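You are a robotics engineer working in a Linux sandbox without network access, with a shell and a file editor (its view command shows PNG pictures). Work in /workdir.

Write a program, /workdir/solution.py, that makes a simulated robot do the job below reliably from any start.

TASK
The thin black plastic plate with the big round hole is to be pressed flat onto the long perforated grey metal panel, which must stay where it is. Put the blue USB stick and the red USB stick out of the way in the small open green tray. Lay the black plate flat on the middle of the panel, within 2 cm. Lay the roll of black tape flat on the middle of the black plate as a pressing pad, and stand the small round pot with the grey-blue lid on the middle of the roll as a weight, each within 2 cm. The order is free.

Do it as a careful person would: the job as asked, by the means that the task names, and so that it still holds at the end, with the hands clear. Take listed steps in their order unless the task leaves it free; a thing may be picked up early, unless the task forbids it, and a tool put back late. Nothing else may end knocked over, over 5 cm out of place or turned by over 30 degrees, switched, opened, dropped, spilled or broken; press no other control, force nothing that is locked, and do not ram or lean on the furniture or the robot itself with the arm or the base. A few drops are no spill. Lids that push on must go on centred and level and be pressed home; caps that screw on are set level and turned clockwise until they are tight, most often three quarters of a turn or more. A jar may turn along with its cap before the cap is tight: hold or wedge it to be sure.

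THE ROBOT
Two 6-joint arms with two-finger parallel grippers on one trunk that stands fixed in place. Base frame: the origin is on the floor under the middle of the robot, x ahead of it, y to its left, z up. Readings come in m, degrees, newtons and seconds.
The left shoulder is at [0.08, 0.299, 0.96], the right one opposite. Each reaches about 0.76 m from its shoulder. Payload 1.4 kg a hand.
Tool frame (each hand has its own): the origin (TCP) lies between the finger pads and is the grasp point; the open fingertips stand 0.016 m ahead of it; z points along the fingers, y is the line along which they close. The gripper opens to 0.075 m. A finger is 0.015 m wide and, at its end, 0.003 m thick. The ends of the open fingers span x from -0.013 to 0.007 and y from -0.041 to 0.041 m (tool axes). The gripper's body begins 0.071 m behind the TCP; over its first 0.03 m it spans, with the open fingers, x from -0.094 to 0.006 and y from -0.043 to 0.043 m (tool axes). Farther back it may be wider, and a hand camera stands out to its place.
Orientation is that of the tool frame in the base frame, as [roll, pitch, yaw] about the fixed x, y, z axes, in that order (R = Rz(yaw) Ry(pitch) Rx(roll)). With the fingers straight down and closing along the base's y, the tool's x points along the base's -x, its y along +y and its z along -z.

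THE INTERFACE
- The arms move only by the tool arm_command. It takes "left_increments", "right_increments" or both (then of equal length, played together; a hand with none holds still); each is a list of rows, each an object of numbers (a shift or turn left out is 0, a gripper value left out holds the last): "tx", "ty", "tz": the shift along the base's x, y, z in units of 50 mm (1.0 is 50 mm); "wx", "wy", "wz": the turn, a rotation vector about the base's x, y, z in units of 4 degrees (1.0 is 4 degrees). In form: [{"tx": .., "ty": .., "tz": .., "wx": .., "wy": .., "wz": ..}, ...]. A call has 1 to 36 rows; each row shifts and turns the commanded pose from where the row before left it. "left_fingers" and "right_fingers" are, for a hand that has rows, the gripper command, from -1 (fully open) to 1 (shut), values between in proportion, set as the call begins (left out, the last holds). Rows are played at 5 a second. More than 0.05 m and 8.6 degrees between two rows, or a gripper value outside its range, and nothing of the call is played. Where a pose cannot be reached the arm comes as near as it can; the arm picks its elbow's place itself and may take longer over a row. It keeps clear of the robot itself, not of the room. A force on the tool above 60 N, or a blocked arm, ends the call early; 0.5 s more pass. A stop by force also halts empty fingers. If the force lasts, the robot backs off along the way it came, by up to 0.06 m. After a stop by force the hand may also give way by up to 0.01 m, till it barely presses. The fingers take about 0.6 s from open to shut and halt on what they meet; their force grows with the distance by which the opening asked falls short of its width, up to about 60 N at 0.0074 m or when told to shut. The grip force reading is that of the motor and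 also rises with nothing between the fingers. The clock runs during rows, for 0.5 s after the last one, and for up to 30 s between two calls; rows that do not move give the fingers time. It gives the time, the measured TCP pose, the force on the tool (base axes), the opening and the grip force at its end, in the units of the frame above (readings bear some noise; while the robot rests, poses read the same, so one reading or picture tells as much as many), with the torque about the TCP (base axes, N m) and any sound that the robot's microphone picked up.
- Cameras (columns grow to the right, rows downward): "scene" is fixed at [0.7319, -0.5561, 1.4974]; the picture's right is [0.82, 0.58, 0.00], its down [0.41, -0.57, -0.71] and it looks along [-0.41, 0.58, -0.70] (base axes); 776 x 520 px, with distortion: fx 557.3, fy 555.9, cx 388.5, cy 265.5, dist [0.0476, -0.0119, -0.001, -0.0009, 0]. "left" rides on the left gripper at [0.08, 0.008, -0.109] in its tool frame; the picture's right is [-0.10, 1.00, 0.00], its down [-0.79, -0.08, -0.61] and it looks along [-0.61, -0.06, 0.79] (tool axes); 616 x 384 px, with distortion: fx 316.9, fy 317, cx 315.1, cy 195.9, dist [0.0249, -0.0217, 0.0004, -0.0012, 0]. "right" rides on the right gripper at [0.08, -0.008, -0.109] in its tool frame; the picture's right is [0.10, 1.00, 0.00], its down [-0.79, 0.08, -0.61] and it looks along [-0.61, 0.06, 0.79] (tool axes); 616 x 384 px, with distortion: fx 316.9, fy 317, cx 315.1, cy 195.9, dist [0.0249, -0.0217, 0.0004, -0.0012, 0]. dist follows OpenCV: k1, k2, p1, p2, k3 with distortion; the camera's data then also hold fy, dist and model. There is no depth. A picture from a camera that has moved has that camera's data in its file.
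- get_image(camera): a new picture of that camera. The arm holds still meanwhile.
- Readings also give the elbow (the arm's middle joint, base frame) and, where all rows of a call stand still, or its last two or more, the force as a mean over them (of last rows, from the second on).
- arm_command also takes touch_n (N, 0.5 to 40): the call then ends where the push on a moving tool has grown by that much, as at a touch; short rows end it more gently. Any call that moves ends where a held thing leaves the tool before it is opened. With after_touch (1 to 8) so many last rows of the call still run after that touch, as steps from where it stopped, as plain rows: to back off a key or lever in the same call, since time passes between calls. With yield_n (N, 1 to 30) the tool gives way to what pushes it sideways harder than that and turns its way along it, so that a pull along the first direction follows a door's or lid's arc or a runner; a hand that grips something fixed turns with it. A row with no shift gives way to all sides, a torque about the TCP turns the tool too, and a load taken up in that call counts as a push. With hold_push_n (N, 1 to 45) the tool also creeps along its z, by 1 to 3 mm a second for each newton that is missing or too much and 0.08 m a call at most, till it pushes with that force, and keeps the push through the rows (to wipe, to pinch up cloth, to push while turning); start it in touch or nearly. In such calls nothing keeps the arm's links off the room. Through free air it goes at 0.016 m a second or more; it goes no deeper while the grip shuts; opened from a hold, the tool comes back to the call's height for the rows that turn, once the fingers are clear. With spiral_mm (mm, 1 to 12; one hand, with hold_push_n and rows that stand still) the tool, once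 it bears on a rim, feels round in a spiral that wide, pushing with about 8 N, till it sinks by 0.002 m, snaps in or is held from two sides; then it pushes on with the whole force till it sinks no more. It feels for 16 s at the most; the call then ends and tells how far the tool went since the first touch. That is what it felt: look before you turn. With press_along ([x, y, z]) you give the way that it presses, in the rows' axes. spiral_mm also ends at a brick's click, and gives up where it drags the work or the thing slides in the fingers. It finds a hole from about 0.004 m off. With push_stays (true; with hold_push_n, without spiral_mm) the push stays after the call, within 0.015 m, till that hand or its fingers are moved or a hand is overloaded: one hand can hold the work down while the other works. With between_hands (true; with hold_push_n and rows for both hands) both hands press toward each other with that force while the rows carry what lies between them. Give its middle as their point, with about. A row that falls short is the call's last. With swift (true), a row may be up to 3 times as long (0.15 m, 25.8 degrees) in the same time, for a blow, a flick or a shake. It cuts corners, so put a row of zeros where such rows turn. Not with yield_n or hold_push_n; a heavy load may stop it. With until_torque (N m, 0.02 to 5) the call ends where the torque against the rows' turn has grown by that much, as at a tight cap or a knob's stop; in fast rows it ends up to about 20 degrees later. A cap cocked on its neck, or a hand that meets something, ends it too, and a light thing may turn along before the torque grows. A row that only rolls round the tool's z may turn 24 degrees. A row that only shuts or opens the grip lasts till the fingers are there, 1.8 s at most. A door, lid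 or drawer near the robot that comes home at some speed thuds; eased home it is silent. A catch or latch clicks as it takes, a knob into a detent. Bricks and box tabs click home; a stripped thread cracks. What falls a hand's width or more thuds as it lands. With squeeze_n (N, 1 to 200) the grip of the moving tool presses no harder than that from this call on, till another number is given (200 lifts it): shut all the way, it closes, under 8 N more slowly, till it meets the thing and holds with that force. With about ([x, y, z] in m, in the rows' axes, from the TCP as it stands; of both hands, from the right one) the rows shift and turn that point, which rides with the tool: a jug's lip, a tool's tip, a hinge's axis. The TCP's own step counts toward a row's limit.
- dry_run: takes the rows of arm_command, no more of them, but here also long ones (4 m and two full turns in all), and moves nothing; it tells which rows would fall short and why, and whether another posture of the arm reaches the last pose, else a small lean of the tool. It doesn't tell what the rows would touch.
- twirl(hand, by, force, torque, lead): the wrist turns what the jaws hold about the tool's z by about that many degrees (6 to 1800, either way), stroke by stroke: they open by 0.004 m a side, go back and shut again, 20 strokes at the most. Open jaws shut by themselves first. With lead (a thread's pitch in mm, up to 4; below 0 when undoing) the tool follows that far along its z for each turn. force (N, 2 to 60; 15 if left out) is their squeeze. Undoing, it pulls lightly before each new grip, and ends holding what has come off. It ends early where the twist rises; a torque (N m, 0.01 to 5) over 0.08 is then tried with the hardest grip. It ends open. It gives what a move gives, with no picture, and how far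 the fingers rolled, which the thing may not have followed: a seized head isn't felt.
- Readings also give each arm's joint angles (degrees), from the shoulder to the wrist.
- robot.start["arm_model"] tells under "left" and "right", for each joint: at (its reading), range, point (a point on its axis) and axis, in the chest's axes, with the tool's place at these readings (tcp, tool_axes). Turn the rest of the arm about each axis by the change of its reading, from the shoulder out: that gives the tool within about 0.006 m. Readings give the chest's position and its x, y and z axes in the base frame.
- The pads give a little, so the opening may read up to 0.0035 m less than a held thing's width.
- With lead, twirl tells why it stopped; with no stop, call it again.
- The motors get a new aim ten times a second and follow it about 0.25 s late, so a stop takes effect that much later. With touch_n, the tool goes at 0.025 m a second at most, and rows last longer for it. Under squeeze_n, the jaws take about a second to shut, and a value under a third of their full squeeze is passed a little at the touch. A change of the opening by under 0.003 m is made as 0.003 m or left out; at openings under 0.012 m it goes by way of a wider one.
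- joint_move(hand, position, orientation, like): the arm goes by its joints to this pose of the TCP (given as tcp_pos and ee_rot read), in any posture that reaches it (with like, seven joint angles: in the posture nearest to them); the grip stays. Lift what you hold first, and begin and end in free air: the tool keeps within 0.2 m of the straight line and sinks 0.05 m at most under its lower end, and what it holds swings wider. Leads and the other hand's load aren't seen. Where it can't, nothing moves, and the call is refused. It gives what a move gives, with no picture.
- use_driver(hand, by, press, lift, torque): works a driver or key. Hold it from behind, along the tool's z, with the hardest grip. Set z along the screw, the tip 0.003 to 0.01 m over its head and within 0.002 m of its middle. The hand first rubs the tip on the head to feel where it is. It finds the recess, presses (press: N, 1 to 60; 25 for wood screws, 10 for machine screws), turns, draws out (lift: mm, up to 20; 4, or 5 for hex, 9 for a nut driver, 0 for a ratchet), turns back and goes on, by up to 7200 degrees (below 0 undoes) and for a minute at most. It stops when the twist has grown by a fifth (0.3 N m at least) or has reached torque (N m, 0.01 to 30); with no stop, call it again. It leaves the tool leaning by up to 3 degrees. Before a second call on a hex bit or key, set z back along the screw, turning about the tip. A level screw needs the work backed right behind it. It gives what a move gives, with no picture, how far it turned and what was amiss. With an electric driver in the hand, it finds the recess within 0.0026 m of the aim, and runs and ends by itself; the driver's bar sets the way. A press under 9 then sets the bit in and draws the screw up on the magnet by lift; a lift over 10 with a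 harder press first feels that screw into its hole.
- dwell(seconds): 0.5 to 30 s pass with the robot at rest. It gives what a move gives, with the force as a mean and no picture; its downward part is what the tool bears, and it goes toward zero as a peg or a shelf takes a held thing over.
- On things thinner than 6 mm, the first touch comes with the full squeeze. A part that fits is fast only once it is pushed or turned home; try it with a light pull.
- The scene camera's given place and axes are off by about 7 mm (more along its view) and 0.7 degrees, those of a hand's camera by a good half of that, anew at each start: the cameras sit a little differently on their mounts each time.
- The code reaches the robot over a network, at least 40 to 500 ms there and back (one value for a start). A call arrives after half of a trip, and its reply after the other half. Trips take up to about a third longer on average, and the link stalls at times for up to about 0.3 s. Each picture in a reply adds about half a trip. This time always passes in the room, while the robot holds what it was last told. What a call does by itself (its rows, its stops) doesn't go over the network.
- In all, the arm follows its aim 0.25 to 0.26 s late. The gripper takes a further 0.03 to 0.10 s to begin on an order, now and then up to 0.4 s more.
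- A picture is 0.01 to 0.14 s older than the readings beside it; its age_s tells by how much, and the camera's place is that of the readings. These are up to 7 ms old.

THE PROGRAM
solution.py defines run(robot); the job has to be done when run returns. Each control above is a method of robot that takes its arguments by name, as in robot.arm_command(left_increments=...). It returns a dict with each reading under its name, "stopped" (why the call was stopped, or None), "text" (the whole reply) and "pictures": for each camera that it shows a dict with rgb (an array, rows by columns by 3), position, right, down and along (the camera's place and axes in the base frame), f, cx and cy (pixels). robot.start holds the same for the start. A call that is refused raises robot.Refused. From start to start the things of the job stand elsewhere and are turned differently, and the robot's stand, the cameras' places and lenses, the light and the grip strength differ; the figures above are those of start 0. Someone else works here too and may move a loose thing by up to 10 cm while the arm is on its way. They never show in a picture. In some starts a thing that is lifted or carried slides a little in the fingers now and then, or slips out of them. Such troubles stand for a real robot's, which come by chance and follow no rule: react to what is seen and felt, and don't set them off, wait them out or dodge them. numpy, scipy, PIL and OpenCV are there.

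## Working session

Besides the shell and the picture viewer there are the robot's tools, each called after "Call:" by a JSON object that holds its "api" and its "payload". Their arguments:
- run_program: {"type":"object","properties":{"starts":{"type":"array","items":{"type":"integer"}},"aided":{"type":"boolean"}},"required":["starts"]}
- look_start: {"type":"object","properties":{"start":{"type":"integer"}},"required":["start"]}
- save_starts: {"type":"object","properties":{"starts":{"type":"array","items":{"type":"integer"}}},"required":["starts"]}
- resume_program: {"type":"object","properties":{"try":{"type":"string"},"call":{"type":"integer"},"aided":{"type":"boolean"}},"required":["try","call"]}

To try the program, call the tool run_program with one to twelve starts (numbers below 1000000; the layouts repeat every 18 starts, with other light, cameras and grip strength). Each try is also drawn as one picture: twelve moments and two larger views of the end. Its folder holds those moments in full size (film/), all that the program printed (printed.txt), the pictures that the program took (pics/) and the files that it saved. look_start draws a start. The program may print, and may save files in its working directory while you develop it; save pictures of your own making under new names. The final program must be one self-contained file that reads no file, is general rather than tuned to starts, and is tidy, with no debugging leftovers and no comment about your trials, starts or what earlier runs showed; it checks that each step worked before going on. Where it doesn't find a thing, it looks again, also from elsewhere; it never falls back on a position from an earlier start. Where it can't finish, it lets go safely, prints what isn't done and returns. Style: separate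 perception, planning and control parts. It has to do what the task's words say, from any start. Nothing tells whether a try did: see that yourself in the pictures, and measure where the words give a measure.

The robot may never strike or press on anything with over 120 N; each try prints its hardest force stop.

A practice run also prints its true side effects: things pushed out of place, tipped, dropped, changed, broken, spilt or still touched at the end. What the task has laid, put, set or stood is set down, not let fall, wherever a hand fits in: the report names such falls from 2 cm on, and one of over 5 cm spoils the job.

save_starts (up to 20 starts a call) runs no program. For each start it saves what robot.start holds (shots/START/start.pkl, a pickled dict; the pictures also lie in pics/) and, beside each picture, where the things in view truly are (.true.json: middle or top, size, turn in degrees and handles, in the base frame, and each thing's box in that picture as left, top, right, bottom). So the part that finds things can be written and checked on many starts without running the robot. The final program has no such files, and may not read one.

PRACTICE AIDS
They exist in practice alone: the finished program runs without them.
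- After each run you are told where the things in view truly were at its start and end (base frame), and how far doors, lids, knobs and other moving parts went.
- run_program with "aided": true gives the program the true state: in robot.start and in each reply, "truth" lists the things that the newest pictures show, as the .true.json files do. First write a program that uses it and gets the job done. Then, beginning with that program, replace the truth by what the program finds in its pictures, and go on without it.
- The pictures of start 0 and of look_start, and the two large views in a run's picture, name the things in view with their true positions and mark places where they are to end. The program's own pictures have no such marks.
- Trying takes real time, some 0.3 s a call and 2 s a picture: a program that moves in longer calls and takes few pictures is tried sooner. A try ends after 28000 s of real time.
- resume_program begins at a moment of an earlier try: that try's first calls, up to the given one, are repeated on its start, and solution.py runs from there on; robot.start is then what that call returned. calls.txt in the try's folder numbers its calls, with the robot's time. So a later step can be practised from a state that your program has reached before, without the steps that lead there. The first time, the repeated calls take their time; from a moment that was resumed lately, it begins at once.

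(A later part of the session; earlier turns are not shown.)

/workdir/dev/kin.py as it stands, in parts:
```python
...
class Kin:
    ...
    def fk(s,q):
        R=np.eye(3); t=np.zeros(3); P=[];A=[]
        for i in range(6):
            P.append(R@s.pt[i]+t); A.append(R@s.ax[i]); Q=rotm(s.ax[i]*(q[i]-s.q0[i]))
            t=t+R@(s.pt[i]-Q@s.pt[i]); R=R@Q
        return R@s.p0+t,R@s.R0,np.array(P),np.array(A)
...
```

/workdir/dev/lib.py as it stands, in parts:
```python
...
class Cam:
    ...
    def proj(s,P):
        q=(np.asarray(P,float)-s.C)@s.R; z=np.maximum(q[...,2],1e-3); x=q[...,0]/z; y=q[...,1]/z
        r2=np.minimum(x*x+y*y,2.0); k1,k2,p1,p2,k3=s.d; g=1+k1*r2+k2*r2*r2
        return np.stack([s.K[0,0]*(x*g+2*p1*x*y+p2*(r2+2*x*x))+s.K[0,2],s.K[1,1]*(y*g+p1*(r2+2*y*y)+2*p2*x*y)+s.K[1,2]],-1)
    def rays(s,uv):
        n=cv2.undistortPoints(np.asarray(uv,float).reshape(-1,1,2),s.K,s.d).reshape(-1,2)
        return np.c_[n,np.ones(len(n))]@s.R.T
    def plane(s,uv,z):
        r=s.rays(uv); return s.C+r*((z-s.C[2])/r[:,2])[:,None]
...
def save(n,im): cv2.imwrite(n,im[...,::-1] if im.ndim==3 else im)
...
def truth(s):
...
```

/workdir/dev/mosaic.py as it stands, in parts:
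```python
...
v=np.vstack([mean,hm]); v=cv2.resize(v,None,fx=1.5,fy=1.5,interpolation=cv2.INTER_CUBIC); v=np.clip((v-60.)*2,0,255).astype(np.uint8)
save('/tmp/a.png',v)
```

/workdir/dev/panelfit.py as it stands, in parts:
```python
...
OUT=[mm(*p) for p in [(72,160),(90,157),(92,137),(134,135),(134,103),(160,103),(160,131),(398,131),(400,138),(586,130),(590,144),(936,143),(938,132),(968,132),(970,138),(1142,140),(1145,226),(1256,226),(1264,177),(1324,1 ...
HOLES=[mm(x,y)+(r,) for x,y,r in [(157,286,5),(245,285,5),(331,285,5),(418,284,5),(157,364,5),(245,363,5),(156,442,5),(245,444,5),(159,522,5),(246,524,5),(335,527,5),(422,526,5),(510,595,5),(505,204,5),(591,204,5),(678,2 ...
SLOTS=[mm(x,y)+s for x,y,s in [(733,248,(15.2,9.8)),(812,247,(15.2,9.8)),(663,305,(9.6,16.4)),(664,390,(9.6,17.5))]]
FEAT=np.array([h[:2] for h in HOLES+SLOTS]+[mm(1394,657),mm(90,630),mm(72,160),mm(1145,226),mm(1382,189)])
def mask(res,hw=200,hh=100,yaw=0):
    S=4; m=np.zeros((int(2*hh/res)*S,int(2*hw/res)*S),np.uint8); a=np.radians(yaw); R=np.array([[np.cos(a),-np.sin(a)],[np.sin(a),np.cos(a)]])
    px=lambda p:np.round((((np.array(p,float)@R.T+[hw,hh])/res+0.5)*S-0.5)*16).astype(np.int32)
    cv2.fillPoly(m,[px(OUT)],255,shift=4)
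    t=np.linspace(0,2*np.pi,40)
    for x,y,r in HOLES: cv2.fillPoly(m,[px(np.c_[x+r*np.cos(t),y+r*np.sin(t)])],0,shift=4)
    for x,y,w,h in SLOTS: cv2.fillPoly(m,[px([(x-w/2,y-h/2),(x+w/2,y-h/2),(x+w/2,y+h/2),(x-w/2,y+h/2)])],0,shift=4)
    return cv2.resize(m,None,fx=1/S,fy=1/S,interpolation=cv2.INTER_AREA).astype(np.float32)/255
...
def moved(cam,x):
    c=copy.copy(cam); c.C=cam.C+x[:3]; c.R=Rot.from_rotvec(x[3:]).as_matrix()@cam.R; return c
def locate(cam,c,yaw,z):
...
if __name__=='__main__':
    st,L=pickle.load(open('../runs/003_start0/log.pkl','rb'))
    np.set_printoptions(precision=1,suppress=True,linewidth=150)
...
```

```bash
cd /workdir/dev; cat > calib_data.py <<'EOF'
from panelfit import *
from kin import *
D={}
for s in (0,6,12,13):
    st,L=pickle.load(open(f'../runs/004_start{s}/log.pkl','rb')); p=truth(s)['panel']; rows=[]
    for i,e in enumerate(L):
        if e[0]!='img': continue
        h=e[1]; cam=Cam(e[2]['pictures'][h]); r=locate(cam,p['centre'],p['yaw'],p['foot_top_z'][1]); rd=L[i-1][4]
        if r is None or len(r[2])<15: print(s,h,i,'fail'); continue
        cam.rgb=None
        rows.append(dict(h=h,cam=cam,x=r[1],I=r[2],U=r[3],q=np.radians(rd[h+'_joint angles'])[J],p=np.array(rd[h+'_tcp_pos']),R=Rot.from_euler('xyz',rd[h+'_ee_rot'],degrees=True).as_matrix(),tp=L[i-1][2],tR=L[i-1][3],F=rd[h+'_ft_force']))
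    st['pictures']=None; D[s]=(st,p,rows)
pickle.dump(D,open('calib.pkl','wb'))
EOF
python3 calib_data.py; cat > calib_fit.py <<'EOF'
from panelfit import *
from kin import *
np.set_printoptions(precision=2,suppress=True,linewidth=170)
D=pickle.load(open('calib.pkl','rb'))
for s,(st,pn,rows) in D.items():
  for h in ('left','right'):
    K=Kin(st,h); A=[];b=[]; E=[]
    for r in rows:
        if r['h']!=h: continue
        p,R,P,Ax=K.fk(r['q']); C=r['cam'].C
        Jm=np.vstack([np.cross(Ax,C-P).T,Ax.T]); dq=np.degrees(np.linalg.solve(Jm,r['x']))
        E.append(np.r_[(p-r['p'])*1000,(r['p']-r['tp'])*1000,r['R'].T@(C-r['p'])*1000])
        if s==0: print(h,np.degrees(r['q']).round(0),dq)
        b.append(dq)
    print(s,h,'mean',np.mean(b,0),'sd',np.std(b,0)); print('     fk-read, read-target, cam in tool',np.mean(E,0),np.std(E,0))
EOF
python3 calib_fit.py
```

```text
12 right 49 fail
13 right 47 fail
left [  6. -26. 123.  62.  72. -19.] [-0.62 -3.4  -0.3   1.54  0.95  0.19]
left [ 37.   6. 120.  34.  96.  31.] [ 2.   -3.2   1.54  0.2   2.57  2.18]
left [ 12.  24. 104.  45.  72. -71.] [-0.66 -2.18  0.41  0.36  0.15 -0.14]
left [22. 40. 91. 41. 99. 56.] [ 1.2  -2.9   2.36 -0.82  1.58  1.6 ]
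left [ 33.  38.  81.  58. 100.  -4.] [ 0.88 -2.09  1.1  -0.3   1.24  1.42]
left [ 53.  19.  88.  74. 113.  74.] [ 2.21  0.14 -2.17  2.41  1.29  3.25]
left [ 26.  21. 107.  30.  77. -38.] [ 0.   -3.37  2.77 -1.52  0.7   0.45]
left [ 40.  58.  61.  59.  99. -29.] [ 0.72 -3.26  3.93 -2.6   1.18  1.23]
left [ 41.  23.  88.  60. 102.  66.] [ 1.54 -1.25 -0.84  1.65  1.45  2.09]
left [ 34.  24. 102.  35.  88. -37.] [ 0.3  -2.92  2.08 -1.08  0.59  0.5 ]
left [ 36.  12. 117.  29.  96.  -0.] [ 1.39 -3.31  2.18 -0.66  2.    1.62]
left [ -1.   7. 104.  58.  70. -83.] [-0.99 -2.88  0.98 -0.13 -0.04 -0.45]
left [ 30.   1. 111.  46.  85.   4.] [ 0.93 -3.16  0.99  0.29  1.74  1.29]
left [ 20.  11. 102.  56.  88.  35.] [ 1.38 -2.57  0.31  0.77  1.76  1.44]
left [ 19.  17. 112.  34.  85. -21.] [ 0.4  -3.2   1.82 -0.55  1.03  0.71]
left [ 53.  29.  89.  56. 118.  67.] [ 1.89 -0.63 -1.01  2.04  1.45  2.88]
0 left mean [ 0.78 -2.51  1.01  0.1   1.23  1.27] sd [0.95 1.03 1.52 1.31 0.65 1.  ]
     fk-read, read-target, cam in tool [  -0.22   -0.13    0.07    0.02    0.14    0.15   80.4     8.54 -110.39] [0.3  0.19 0.18 2.13 1.57 3.92 0.17 0.15 0.19]
right [50. 30. 71. 68. 96. -7.] [-1.35  1.69 -2.32  3.21 -1.27 -6.38]
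right [ 53.  40.  74.  59. 108.  37.] [-1.13  1.44 -1.7   2.39 -0.9  -6.27]
right [47. 46. 47. 83. 99. 58.] [-0.41  2.56 -3.95  3.45 -0.45 -5.7 ]
right [ 43.  43.  84.  34.  91. -35.] [-1.14  1.78 -2.7   4.05 -1.24 -6.48]
right [ 49.  -8. 119.  43.  97.   4.] [-1.47  1.23 -0.37  1.45 -1.48 -6.68]
right [ 50.  57.  40.  73. 100.  53.] [-0.95  2.47 -3.78  3.46 -0.77 -6.05]
right [49. 57. 52. 56. 96. 52.] [-0.76  2.22 -3.19  3.31 -0.8  -6.06]
right [51. 21. 79. 57. 94.  2.] [-1.02  1.11 -0.73  2.1  -0.99 -6.2 ]
right [ 48.  53.  43.  81. 101.  61.] [-0.63  2.2  -3.35  3.04 -0.73 -6.  ]
right [ 54.  26.  73.  69. 102.  32.] [-1.19  1.36 -1.25  2.1  -1.12 -6.36]
right [34. 34. 77. 55. 85. 62.] [-0.61  2.21 -3.5   3.68 -0.9  -5.84]
right [47. 50. 47. 73. 92. -0.] [-1.    2.54 -4.12  4.23 -0.84 -5.9 ]
right [42. 23. 94. 42. 93. 18.] [-0.75  1.37 -1.51  2.59 -1.19 -6.21]
right [ 39.  29.  70.  66.  89. -13.] [-0.83  1.34 -1.55  2.58 -1.14 -6.18]
right [ 55.  42.  78.  42. 113.  22.] [-1.24  1.18 -1.09  1.99 -1.17 -6.61]
right [ 41.  56.  49.  56.  78. -11.] [-0.68  1.97 -3.21  3.92 -0.56 -6.04]
0 right mean [-0.95  1.79 -2.39  2.97 -0.97 -6.18] sd [0.29 0.5  1.19 0.8  0.27 0.26]
     fk-read, read-target, cam in tool [   0.03   -0.09    0.17    0.02   -0.03    0.38   79.9    -8.78 -110.22] [0.25 0.27 0.23 2.07 1.82 5.27 0.21 0.22 0.23]
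6 left mean [ 0.9   1.26 -1.83  1.53  3.3   0.29] sd [0.24 0.57 1.04 0.84 0.68 0.28]
     fk-read, read-target, cam in tool [   0.11    0.04   -0.11   -0.12   -0.04    0.13   80.53    8.51 -110.37] [0.2  0.22 0.3  1.6  1.53 4.78 0.19 0.18 0.15]
6 right mean [ 1.35 -2.81  2.92 -2.33  2.07 -3.07] sd [0.38 0.59 1.39 1.04 0.41 0.31]
     fk-read, read-target, cam in tool [  -0.02   -0.02   -0.09    0.07    0.09    0.44   79.88   -8.74 -110.2 ] [0.15 0.16 0.17 1.89 1.82 5.81 0.22 0.18 0.18]
12 left mean [ 1.87 -0.58  1.17 -3.14  3.    1.7 ] sd [0.63 0.71 1.03 0.71 0.45 0.59]
     fk-read, read-target, cam in tool [   0.08   -0.19    0.05   -0.04    0.15    0.16   80.44    8.48 -110.38] [0.23 0.17 0.22 3.39 1.65 3.88 0.16 0.16 0.12]
12 right mean [ 1.41  2.33 -3.51  4.2   5.39 -1.74] sd [0.23 0.89 1.81 1.19 0.26 0.22]
     fk-read, read-target, cam in tool [   0.13   -0.13    0.18   -0.08   -0.04   -0.5    79.95   -8.86 -110.22] [0.22 0.2  0.25 2.68 1.6  4.52 0.18 0.18 0.19]
13 left mean [-1.9   1.63 -2.02  3.65 -1.59 -0.3 ] sd [0.42 0.67 1.35 0.94 0.53 0.37]
     fk-read, read-target, cam in tool [  -0.13    0.03   -0.2    -0.04    0.      0.15   80.51    8.63 -110.39] [0.25 0.17 0.23 1.17 1.05 4.87 0.15 0.14 0.16]
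13 right mean [-0.47  1.97 -3.31  3.02  0.81 -2.13] sd [0.29 0.27 0.6  0.55 0.19 0.29]
     fk-read, read-target, cam in tool [   0.1     0.     -0.3    -0.04   -0.18   -0.06   79.93   -8.81 -110.25] [0.15 0.24 0.3  3.16 2.31 5.24 0.18 0.21 0.14]
```

```bash
cd /workdir/dev; cat > calib_fit.py <<'EOF'
from panelfit import *
from kin import *
np.set_printoptions(precision=2,suppress=True,linewidth=190)
D=pickle.load(open('calib.pkl','rb'))
def grav(K,q):
    p,R,P,A=K.fk(q); z=R[:,2]
    M=[(1.3,(P[1]+P[2])/2,1),(1.0,(P[2]+P[3])/2,2),(0.45,P[4],3),(0.4,P[5],4),(0.6,P[5]+0.04*z,5)]
    return np.array([sum(m*9.81*np.cross(c-P[j],[0,0,-1])@A[j] for m,c,k in M if k>=j) for j in range(6)])
def build(K,r):
    p,R,P,Ax=K.fk(r['q']); C=r['cam'].C; tau=grav(K,r['q'])
    Jm=np.vstack([np.cross(Ax,C-P).T,Ax.T]); Rt=r['R']
    tool=np.zeros((6,6)); tool[:3,:3]=Rt; tool[3:,3:]=Rt; tool[:3,3:]=np.cross(Rt.T,C-r['p']).T
    return Jm,tau,tool
W=np.r_[[1/0.001]*3,[1/np.radians(0.25)]*3]
for name,use in [('tool',(0,1,0,0)),('joint',(1,0,0,0)),('joint+tool',(1,1,0,0)),('+sag',(1,1,1,0)),('+sag+sign',(1,1,1,1))]:
  print('==',name); allr=[]
  for s,(st,pn,rows) in D.items():
   for h in ('left','right'):
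    K=Kin(st,h); A=[];b=[]
    for r in rows:
        if r['h']!=h: continue
        Jm,tau,tool=build(K,r); C=r['cam'].C-pn['centre']
        pan=np.zeros((6,5)); pan[:3,:3]=np.eye(3); pan[:3,3]=np.cross([0,0,1],C); pan[5,3]=1; pan[:3,4]=C
        A.append(np.hstack([Jm,tool,Jm*tau,Jm*np.tanh(tau/0.05),pan])*W[:,None]); b.append(r['x']*W)
    A=np.vstack(A); b=np.concatenate(b)
    sig=np.r_[[0.04*use[0]]*6,[0.005*use[1]]*3,[0.05*use[1]]*3,[0.01*use[2]]*6,[0.01*use[3]]*6,[0.001]*3,0.005,0.005]+1e-9
    x=np.linalg.lstsq(np.vstack([A*sig,np.eye(len(sig))]),np.r_[b,np.zeros(len(sig))],rcond=None)[0]*sig
    res=(A@x-b).reshape(-1,6)/W; allr.append(res)
    if use[1] and use[0]: print(s,h[0],'q',np.degrees(x[:6]),'t',x[6:9]*1000,np.degrees(x[9:12]),'sag',np.degrees(x[13:17]) if use[2] else '',np.degrees(x[19:24]) if use[3] else '','sc',round(x[-1],3))
  r=np.vstack(allr); print('rms',r[:,:3].std(0)*1000,np.degrees(r[:,3:].std(0)))
EOF
python3 calib_fit.py
```

```text
== tool
rms [1.75 1.48 3.13] [1.42 1.45 0.34]
== joint
rms [1.5  1.52 1.24] [0.36 0.32 0.17]
== joint+tool
0 l q [ 0.45 -0.32  0.51 -1.45  0.63 -0.1 ] t [ 1.84  0.28 -9.53] [-0.63 -0.56 -0.46] sag   sc 0.007
0 r q [-0.87  0.63 -0.76  2.6  -0.44 -2.2 ] t [ 2.69 -0.46  0.64] [-0.44  0.1  -3.44] sag   sc -0.004
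6 l q [ 0.77  0.69 -0.79  1.66  2.99 -0.16] t [-1.48  1.44 -0.31] [-0.22 -0.89  0.09] sag   sc -0.0
6 r q [ 1.26 -0.69  0.66 -1.8   2.12 -1.61] t [-0.42 -2.27 -3.95] [-0.32 -0.48 -1.82] sag   sc 0.006
12 l q [ 1.56 -0.13  0.42 -2.55  2.51  0.17] t [-5.05  1.24  3.79] [-0.13 -0.41 -0.22] sag   sc 0.005
12 r q [ 1.14  0.84 -1.4   3.15  5.16 -0.58] t [ 2.58  0.92 -0.44] [ 0.46  0.26 -1.31] sag   sc -0.006
13 l q [-1.61  0.97 -0.63  3.19 -1.27 -0.12] t [ 2.22  1.29 -3.99] [ 0.35 -0.37 -0.42] sag   sc -0.006
13 r q [-0.23  0.53 -1.19  2.55  1.1  -0.48] t [-3.58  0.82  0.23] [-0.24 -0.06 -1.04] sag   sc -0.005
rms [1.21 1.03 1.18] [0.16 0.23 0.17]
== +sag
0 l q [ 0.48 -0.99 -0.38 -1.43  0.65 -0.07] t [ 2.12  0.27 -9.98] [-0.64 -0.55 -0.54] sag [ 0.07  0.2  -0.05  0.08]  sc 0.006
0 r q [-0.87  0.43 -1.65  2.49 -0.51 -2.24] t [ 2.71 -0.66  1.04] [-0.37  0.07 -3.43] sag [ 0.02  0.15  0.39 -0.1 ]  sc -0.005
6 l q [ 0.77  0.61 -1.66  1.53  2.97 -0.14] t [-1.33  1.58 -0.15] [-0.24 -0.84  0.13] sag [ 0.01  0.15  0.28 -0.46]  sc -0.001
6 r q [ 1.25 -1.11  0.31 -1.93  2.1  -1.63] t [-0.18 -2.33 -3.9 ] [-0.32 -0.46 -1.84] sag [ 0.03  0.07  0.27 -0.12]  sc 0.005
12 l q [ 1.59 -1.37  0.74 -2.63  2.49  0.19] t [-4.35  1.34  4.04] [-0.16 -0.33 -0.31] sag [ 0.11 -0.05  0.41 -0.36]  sc 0.002
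12 r q [ 1.17  0.14 -2.31  2.98  5.09 -0.62] t [ 2.62  0.65 -0.07] [ 0.53  0.27 -1.26] sag [ 0.06  0.18  0.5  -0.22]  sc -0.008
13 l q [-1.61  0.93 -2.79  3.1  -1.33 -0.17] t [ 2.23  1.56 -3.64] [ 0.3  -0.4  -0.42] sag [ 0.01  0.38  0.39 -0.21]  sc -0.006
13 r q [-0.23  0.55 -1.3   2.39  1.   -0.53] t [-3.55  0.53  0.56] [-0.16 -0.08 -1.02] sag [-0.    0.    0.43 -0.22]  sc -0.005
rms [1.14 1.03 1.11] [0.16 0.23 0.16]
== +sag+sign
0 l q [ 0.48 -0.94 -0.37 -1.37  0.65 -0.06] t [  2.17   0.27 -10.06] [-0.64 -0.52 -0.53] sag [ 0.07  0.2  -0.07  0.24] [-0.06 -0.02 -0.08 -0.06  0.  ] sc 0.006
0 r q [-0.87  0.42 -1.59  2.34 -0.52 -2.24] t [ 2.74 -0.66  1.01] [-0.37  0.08 -3.43] sag [ 0.02  0.16  0.37 -0.01] [ 0.03 -0.1   0.15 -0.04  0.  ] sc -0.005
6 l q [ 0.77  0.57 -1.56  1.4   2.98 -0.12] t [-1.18  1.62 -0.29] [-0.24 -0.78  0.16] sag [ 0.01  0.16  0.24 -0.14] [ 0.04 -0.1   0.09 -0.13 -0.  ] sc -0.001
6 r q [ 1.25 -1.05  0.3  -1.85  2.09 -1.65] t [-0.09 -2.3  -3.95] [-0.33 -0.42 -1.83] sag [0.04 0.07 0.26 0.11] [-0.07  0.02 -0.12 -0.09  0.  ] sc 0.005
12 l q [ 1.59 -1.29  0.71 -2.51  2.49  0.19] t [-4.34  1.34  4.03] [-0.16 -0.33 -0.31] sag [ 0.11 -0.05  0.41 -0.34] [-0.08  0.04 -0.13 -0.01 -0.  ] sc 0.002
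12 r q [ 1.17  0.14 -2.21  2.81  5.09 -0.62] t [ 2.63  0.65 -0.07] [ 0.52  0.27 -1.26] sag [ 0.06  0.19  0.49 -0.22] [ 0.01 -0.14  0.18 -0.   -0.  ] sc -0.008
13 l q [-1.61  0.87 -2.67  2.91 -1.32 -0.17] t [ 2.33  1.56 -3.72] [ 0.3  -0.36 -0.42] sag [ 0.01  0.39  0.35 -0.02] [ 0.05 -0.17  0.17 -0.08  0.  ] sc -0.006
13 r q [-0.23  0.52 -1.23  2.23  0.99 -0.53] t [-3.45  0.53  0.47] [-0.16 -0.05 -1.03] sag [-0.    0.01  0.41 -0.06] [ 0.03 -0.08  0.14 -0.08  0.  ] sc -0.005
rms [1.14 1.03 1.1 ] [0.16 0.23 0.16]
```

```bash
cd /workdir/dev; python3 - <<'EOF'
from lib import *
st,L=pickle.load(open('../runs/003_start0/log.pkl','rb'))
P=[e[2]['pictures'][e[1]]['rgb'] for e in L if e[0]=='img']
out=[]
for idx in ([10,15,16,17,18,19],[11,12,13,14]):
    m=np.median([P[i] for i in idx],0); m=(np.clip(m/130,0,1)**0.7*255).astype(np.uint8)[130:,40:560]
    m=cv2.resize(m,None,fx=3,fy=3,interpolation=cv2.INTER_CUBIC)
    for x in range(50,560,50): cv2.line(m,((x-40)*3+1,0),((x-40)*3+1,12),(0,0,255),1); cv2.putText(m,str(x),((x-40)*3-12,26),0,.45,(0,0,255))
    for y in range(150,384,50): cv2.line(m,(0,(y-130)*3+1),(12,(y-130)*3+1),(0,0,255),1); cv2.putText(m,str(y),(14,(y-130)*3+5),0,.45,(0,0,255))
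    out.append(m)
save('/tmp/a.png',np.vstack(out))
EOF
```

```text
(no output)
```

View /tmp/a.png

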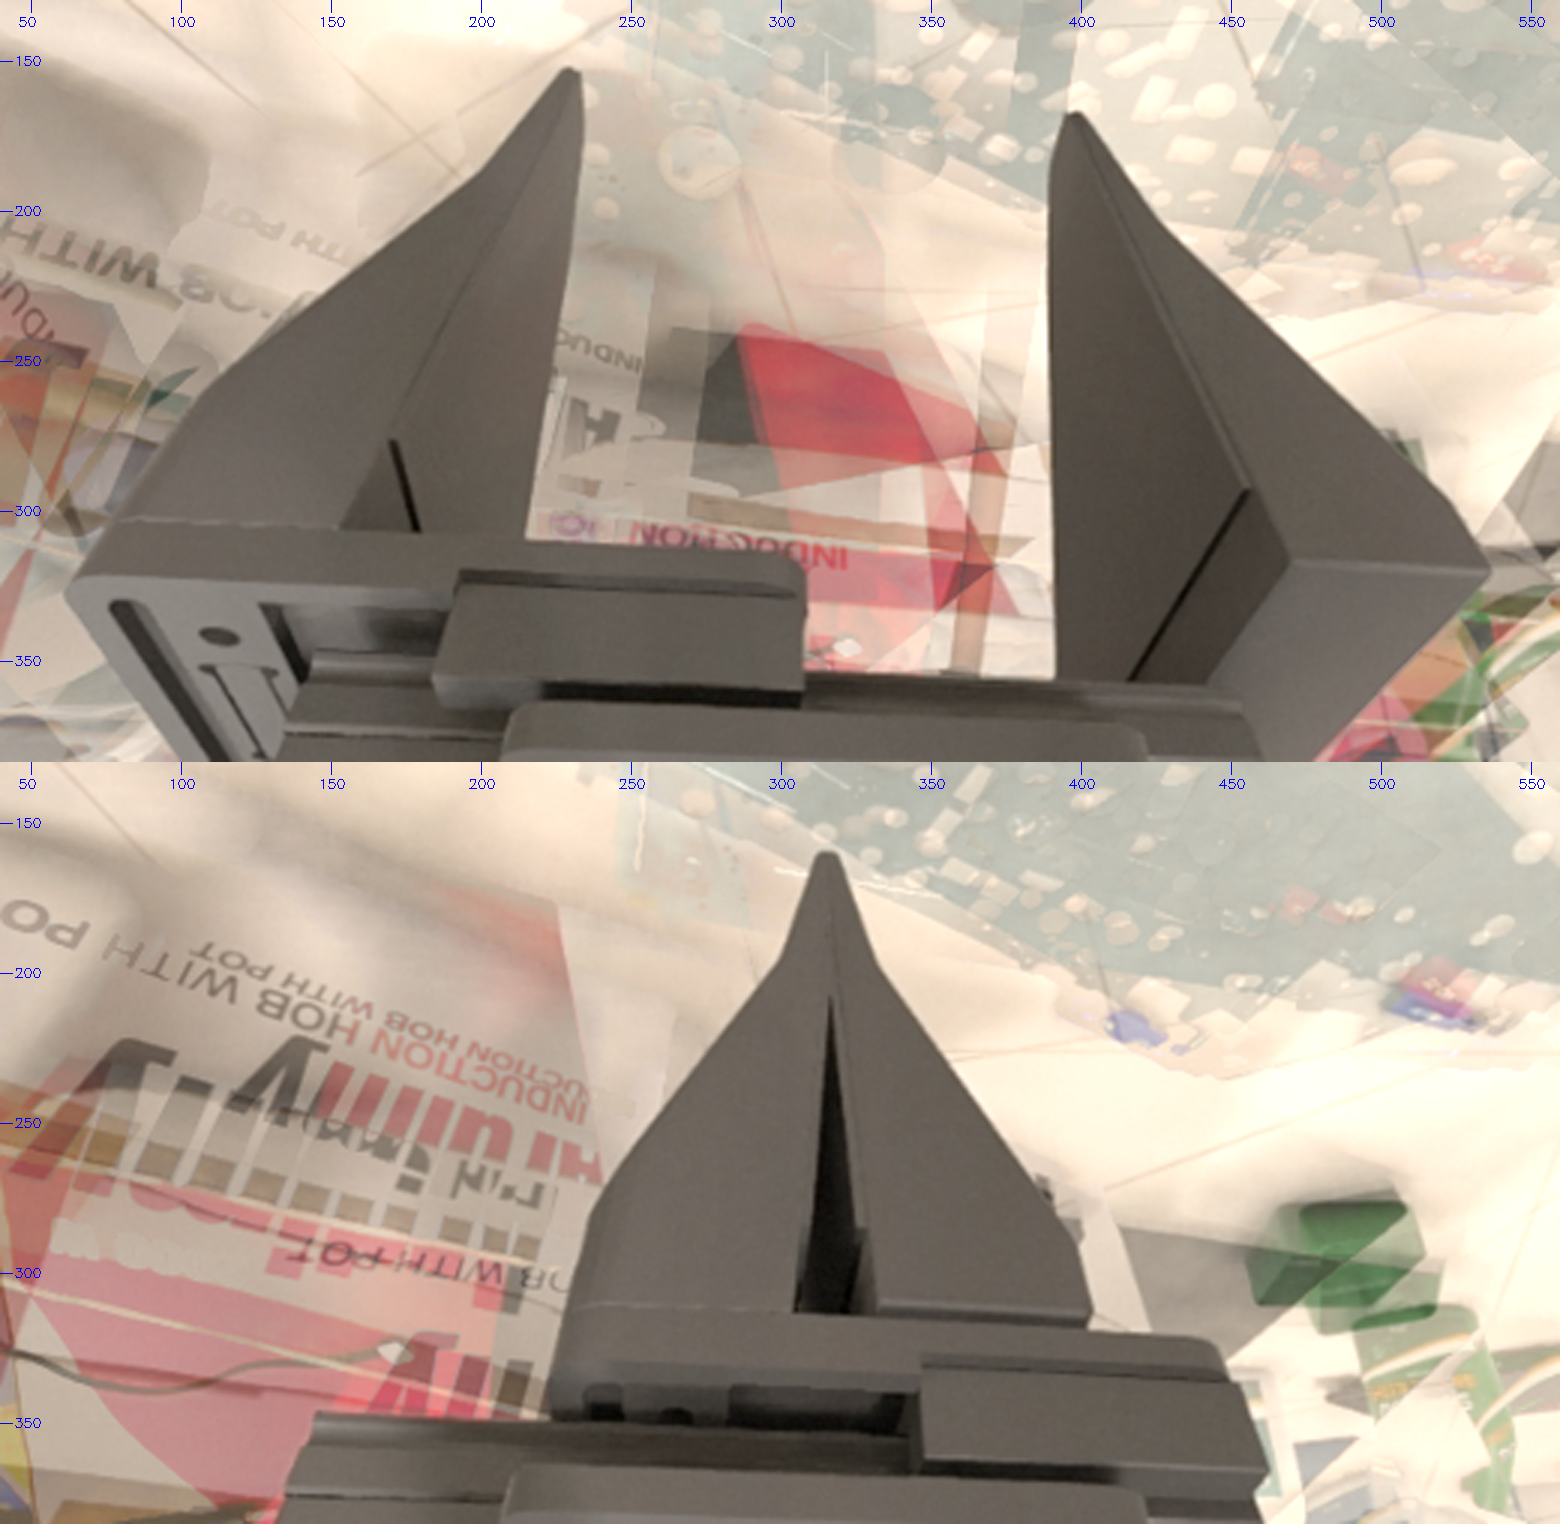

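```bash
cd /workdir/dev; python3 - <<'EOF'
from lib import *
from scipy.optimize import least_squares
np.set_printoptions(precision=1,suppress=True,linewidth=170)
st,L=pickle.load(open('../runs/003_start0/log.pkl','rb'))
i=[k for k,e in enumerate(L) if e[0]=='img'][10]
c=Cam(L[i][2]['pictures']['right']); r=L[i-1][4]; R=Rot.from_euler('xyz',r['right_ee_rot'],degrees=True).as_matrix()
c.C=R.T@(c.C-r['right_tcp_pos']); c.R=R.T@c.R; print(c.C*1000, [ (e[4]['right_opening'],e[4]['right_grip_force']) for e in L if e[0]=='move'][12:15])
for n,s,a,b in [('apex',-1,(229,152.5),(313,159.3)),('kink',-1,(198,190),(299,198)),('okink',-1,(110,258),(239,274)),('top',-1,(61,328),(221,338)),('edge',-1,(75,303),(229,311)),('rackend',-1,(308,322),(447,327)),
  ('apex',1,(398,166.5),(317,159.5)),('kink',1,(430,208),(333,198)),('okink',1,(522,296),(396,284)),('top',1,(537,321),(404,316)),('topin',1,(470,317),(332,309))]:
    o=least_squares(lambda p:np.r_[c.proj(p+[0,s*.0375,0])-a,c.proj(p)-b],np.zeros(3)); print(n,s,o.x*1000,o.fun)
for s,pts in ((-1,[(232,153),(233,160),(234,175),(229,220),(215,310),(170,277),(205,205)]),(1,[(395,167),(393,171),(389,190),(390,260),(392,356),(456,293),(420,215)])):
    d=c.rays(pts); print(s,((c.C+d*((s*.0375-c.C[1])/d[:,1])[:,None])*1000)[:,[0,2]].tolist().__repr__()[:0],np.round((c.C+d*((s*.0375-c.C[1])/d[:,1])[:,None])*1000,1)[:,[0,2]].tolist())
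EOF
```

```text
[  80.    -8.8 -110.2] [(0.0, 46.2), (0.0, 46.1), (0.0, 46.1)]
apex -1 [ 5.3 -2.6 13.3] [ 0.  -0.2 -0.   0.2]
kink -1 [  5.5  -7.8 -15.7] [-0.   0.1  0.  -0.1]
okink -1 [  1.7 -24.2 -48. ] [-0.2  4.1  0.3 -4.2]
top -1 [  2.9 -24.5 -69.6] [-0.1  1.1  0.1 -1.1]
edge -1 [  5.3 -23.6 -64. ] [-0.  0.  0. -0.]
rackend -1 [  3.1  34.3 -64.3] [ 0.1 -1.4 -0.1  1.4]
apex 1 [ 5.3 -0.8 13.6] [ 0.  -0.1 -0.   0.1]
kink 1 [  6.9   5.  -16.7] [ 0.1 -1.2 -0.1  1.2]
okink 1 [  6.7  21.5 -54.2] [ 0.1 -2.  -0.1  1.9]
top 1 [  4.7  22.6 -62. ] [-0.1  1.4  0.1 -1.4]
topin 1 [  6.    2.8 -62.3] [-0.   0.1  0.  -0.1]
-1  [[8.4, 7.9], [4.4, 8.8], [-3.5, 8.7], [-17.4, -6.2], [-37.0, -37.8], [14.5, -61.6], [12.6, -32.0]]
1  [[1.3, 19.4], [-1.7, 20.5], [-11.7, 18.2], [-31.7, -10.3], [-54.5, -44.0], [8.5, -56.7], [6.2, -21.2]]
```

```bash
cd /workdir/dev; mkdir -p src; python3 - <<'EOF'
from panelfit import *
print(OUT); print(HOLES); print(SLOTS)
m=mask(1.0); Y,X=np.mgrid[-100:100,-200:200]; print('centroid',(m*X).sum()/m.sum(),(m*Y).sum()/m.sum())
# refine feature positions from the hand views
D=pickle.load(open('calib.pkl','rb')); E=[[] for _ in FEAT]
for s,(st,p,rows) in D.items():
    a=np.radians(p['yaw']); R=np.array([[np.cos(a),-np.sin(a)],[np.sin(a),np.cos(a)]])
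    for r in rows:
        w=(moved(r['cam'],r['x']).plane(r['U'],p['foot_top_z'][1])[:,:2]-p['centre'][:2])@R*1000
        for i,x in zip(r['I'],w): E[i].append(x-FEAT[i])
print([ (len(e),)+tuple(np.median(e,0).round(1).tolist()) for e in E])
EOF
```

```text
[(-175.2, -58.3), (-170.4, -59.1), (-169.9, -64.4), (-158.8, -64.9), (-158.8, -73.4), (-151.9, -73.4), (-151.9, -66.0), (-88.8, -66.0), (-88.3, -64.1), (-39.0, -66.3), (-37.9, -62.6), (53.8, -62.8), (54.3, -65.7), (62.3, -65.7), (62.8, -64.1), (108.4, -63.6), (109.2, -40.8), (138.6, -40.8), (140.8, -53.8), (156.7, -55.1), (156.1, -67.6), (151.9, -67.6), (151.9, -73.2), (160.4, -73.2), (163.5, -66.3), (163.5, -51.2), (172.0, -50.6), (174.2, 5.3), (175.2, 73.4), (-22.0, 73.4), (-170.4, 66.3), (-173.9, 46.4)]
[(-152.7, -24.9, 5), (-129.4, -25.2, 5), (-106.6, -25.2, 5), (-83.5, -25.4, 5), (-152.7, -4.2, 5), (-129.4, -4.5, 5), (-152.9, 16.4, 5), (-129.4, 17.0, 5), (-152.2, 37.6, 5), (-129.1, 38.2, 5), (-105.5, 39.0, 5), (-82.4, 38.7, 5), (-59.1, 57.0, 5), (-60.4, -46.7, 5), (-37.6, -46.7, 5), (-14.6, -46.9, 5), (-37.9, -25.7, 5), (-37.6, -4.0, 5), (-37.4, 17.8, 5), (9.0, -3.7, 5), (35.3, -31.5, 4.8), (54.9, -24.7, 5), (77.7, -45.6, 5), (101.5, -23.6, 5), (148.4, -24.1, 5), (-100.7, 8.7, 14.8), (85.9, 27.6, 9.4)]
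[(0.0, -35.0, 15.2, 9.8), (20.9, -35.3, 15.2, 9.8), (-18.6, -19.9, 9.6, 16.4), (-18.3, 2.7, 9.6, 17.5)]
centroid 1.7716702615606381 5.579005614951181
[(94, 0.3, 0.2), (100, -0.1, 0.0), (107, 0.3, 0.0), (118, -0.1, -0.2), (92, 0.4, -0.2), (95, -0.2, -0.4), (85, 0.3, 0.6), (98, -0.3, 0.1), (80, 0.5, -0.2), (94, 0.3, 0.0), (98, -0.1, -0.2), (110, 0.1, -0.1), (110, -0.1, 0.1), (122, -0.2, 0.2), (121, 0.0, 0.3), (120, -0.0, -0.0), (122, -0.1, -0.4), (122, -0.1, 0.2), (117, 0.0, -0.1), (122, 0.0, 0.2), (119, -0.0, -0.0), (112, -0.1, -0.1), (107, 0.1, -0.0), (109, -0.0, 0.2), (103, -0.1, -0.2), (106, -0.1, -0.3), (106, 0.1, -0.1), (124, -0.1, 0.1), (125, 0.0, 0.1), (126, -0.0, 0.1), (123, -0.1, -0.1), (56, 0.2, 0.3), (47, -0.1, 0.4), (86, -0.8, -0.1), (106, -0.2, 0.7), (99, 0.5, -1.0)]
```

Call:
{"api": "save_starts", "payload": {"starts": [18,19,20,21,22,23,24,25,26,27,28,29,30,31,32,33,34,35]}}

```text
shots/18: start.pkl, pics/000_scene.true.json, pics/000_right.true.json, pics/000_left.true.json
shots/19: start.pkl, pics/000_scene.true.json, pics/000_right.true.json, pics/000_left.true.json
shots/20: start.pkl, pics/000_scene.true.json, pics/000_right.true.json, pics/000_left.true.json
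shots/21: start.pkl, pics/000_scene.true.json, pics/000_right.true.json, pics/000_left.true.json
shots/22: start.pkl, pics/000_scene.true.json, pics/000_right.true.json, pics/000_left.true.json
shots/23: start.pkl, pics/000_scene.true.json, pics/000_right.true.json, pics/000_left.true.json
shots/24: start.pkl, pics/000_scene.true.json, pics/000_right.true.json, pics/000_left.true.json
shots/25: start.pkl, pics/000_scene.true.json, pics/000_right.true.json, pics/000_left.true.json
shots/26: start.pkl, pics/000_scene.true.json, pics/000_right.true.json, pics/000_left.true.json
shots/27: start.pkl, pics/000_scene.true.json, pics/000_right.true.json, pics/000_left.true.json
shots/28: start.pkl, pics/000_scene.true.json, pics/000_right.true.json, pics/000_left.true.json
shots/29: start.pkl, pics/000_scene.true.json, pics/000_right.true.json, pics/000_left.true.json
shots/30: start.pkl, pics/000_scene.true.json, pics/000_right.true.json, pics/000_left.true.json
shots/31: start.pkl, pics/000_scene.true.json, pics/000_right.true.json, pics/000_left.true.json
shots/32: start.pkl, pics/000_scene.true.json, pics/000_right.true.json, pics/000_left.true.json
shots/33: start.pkl, pics/000_scene.true.json, pics/000_right.true.json, pics/000_left.true.json
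shots/34: start.pkl, pics/000_scene.true.json, pics/000_right.true.json, pics/000_left.true.json
shots/35: start.pkl, pics/000_scene.true.json, pics/000_right.true.json, pics/000_left.true.json
```

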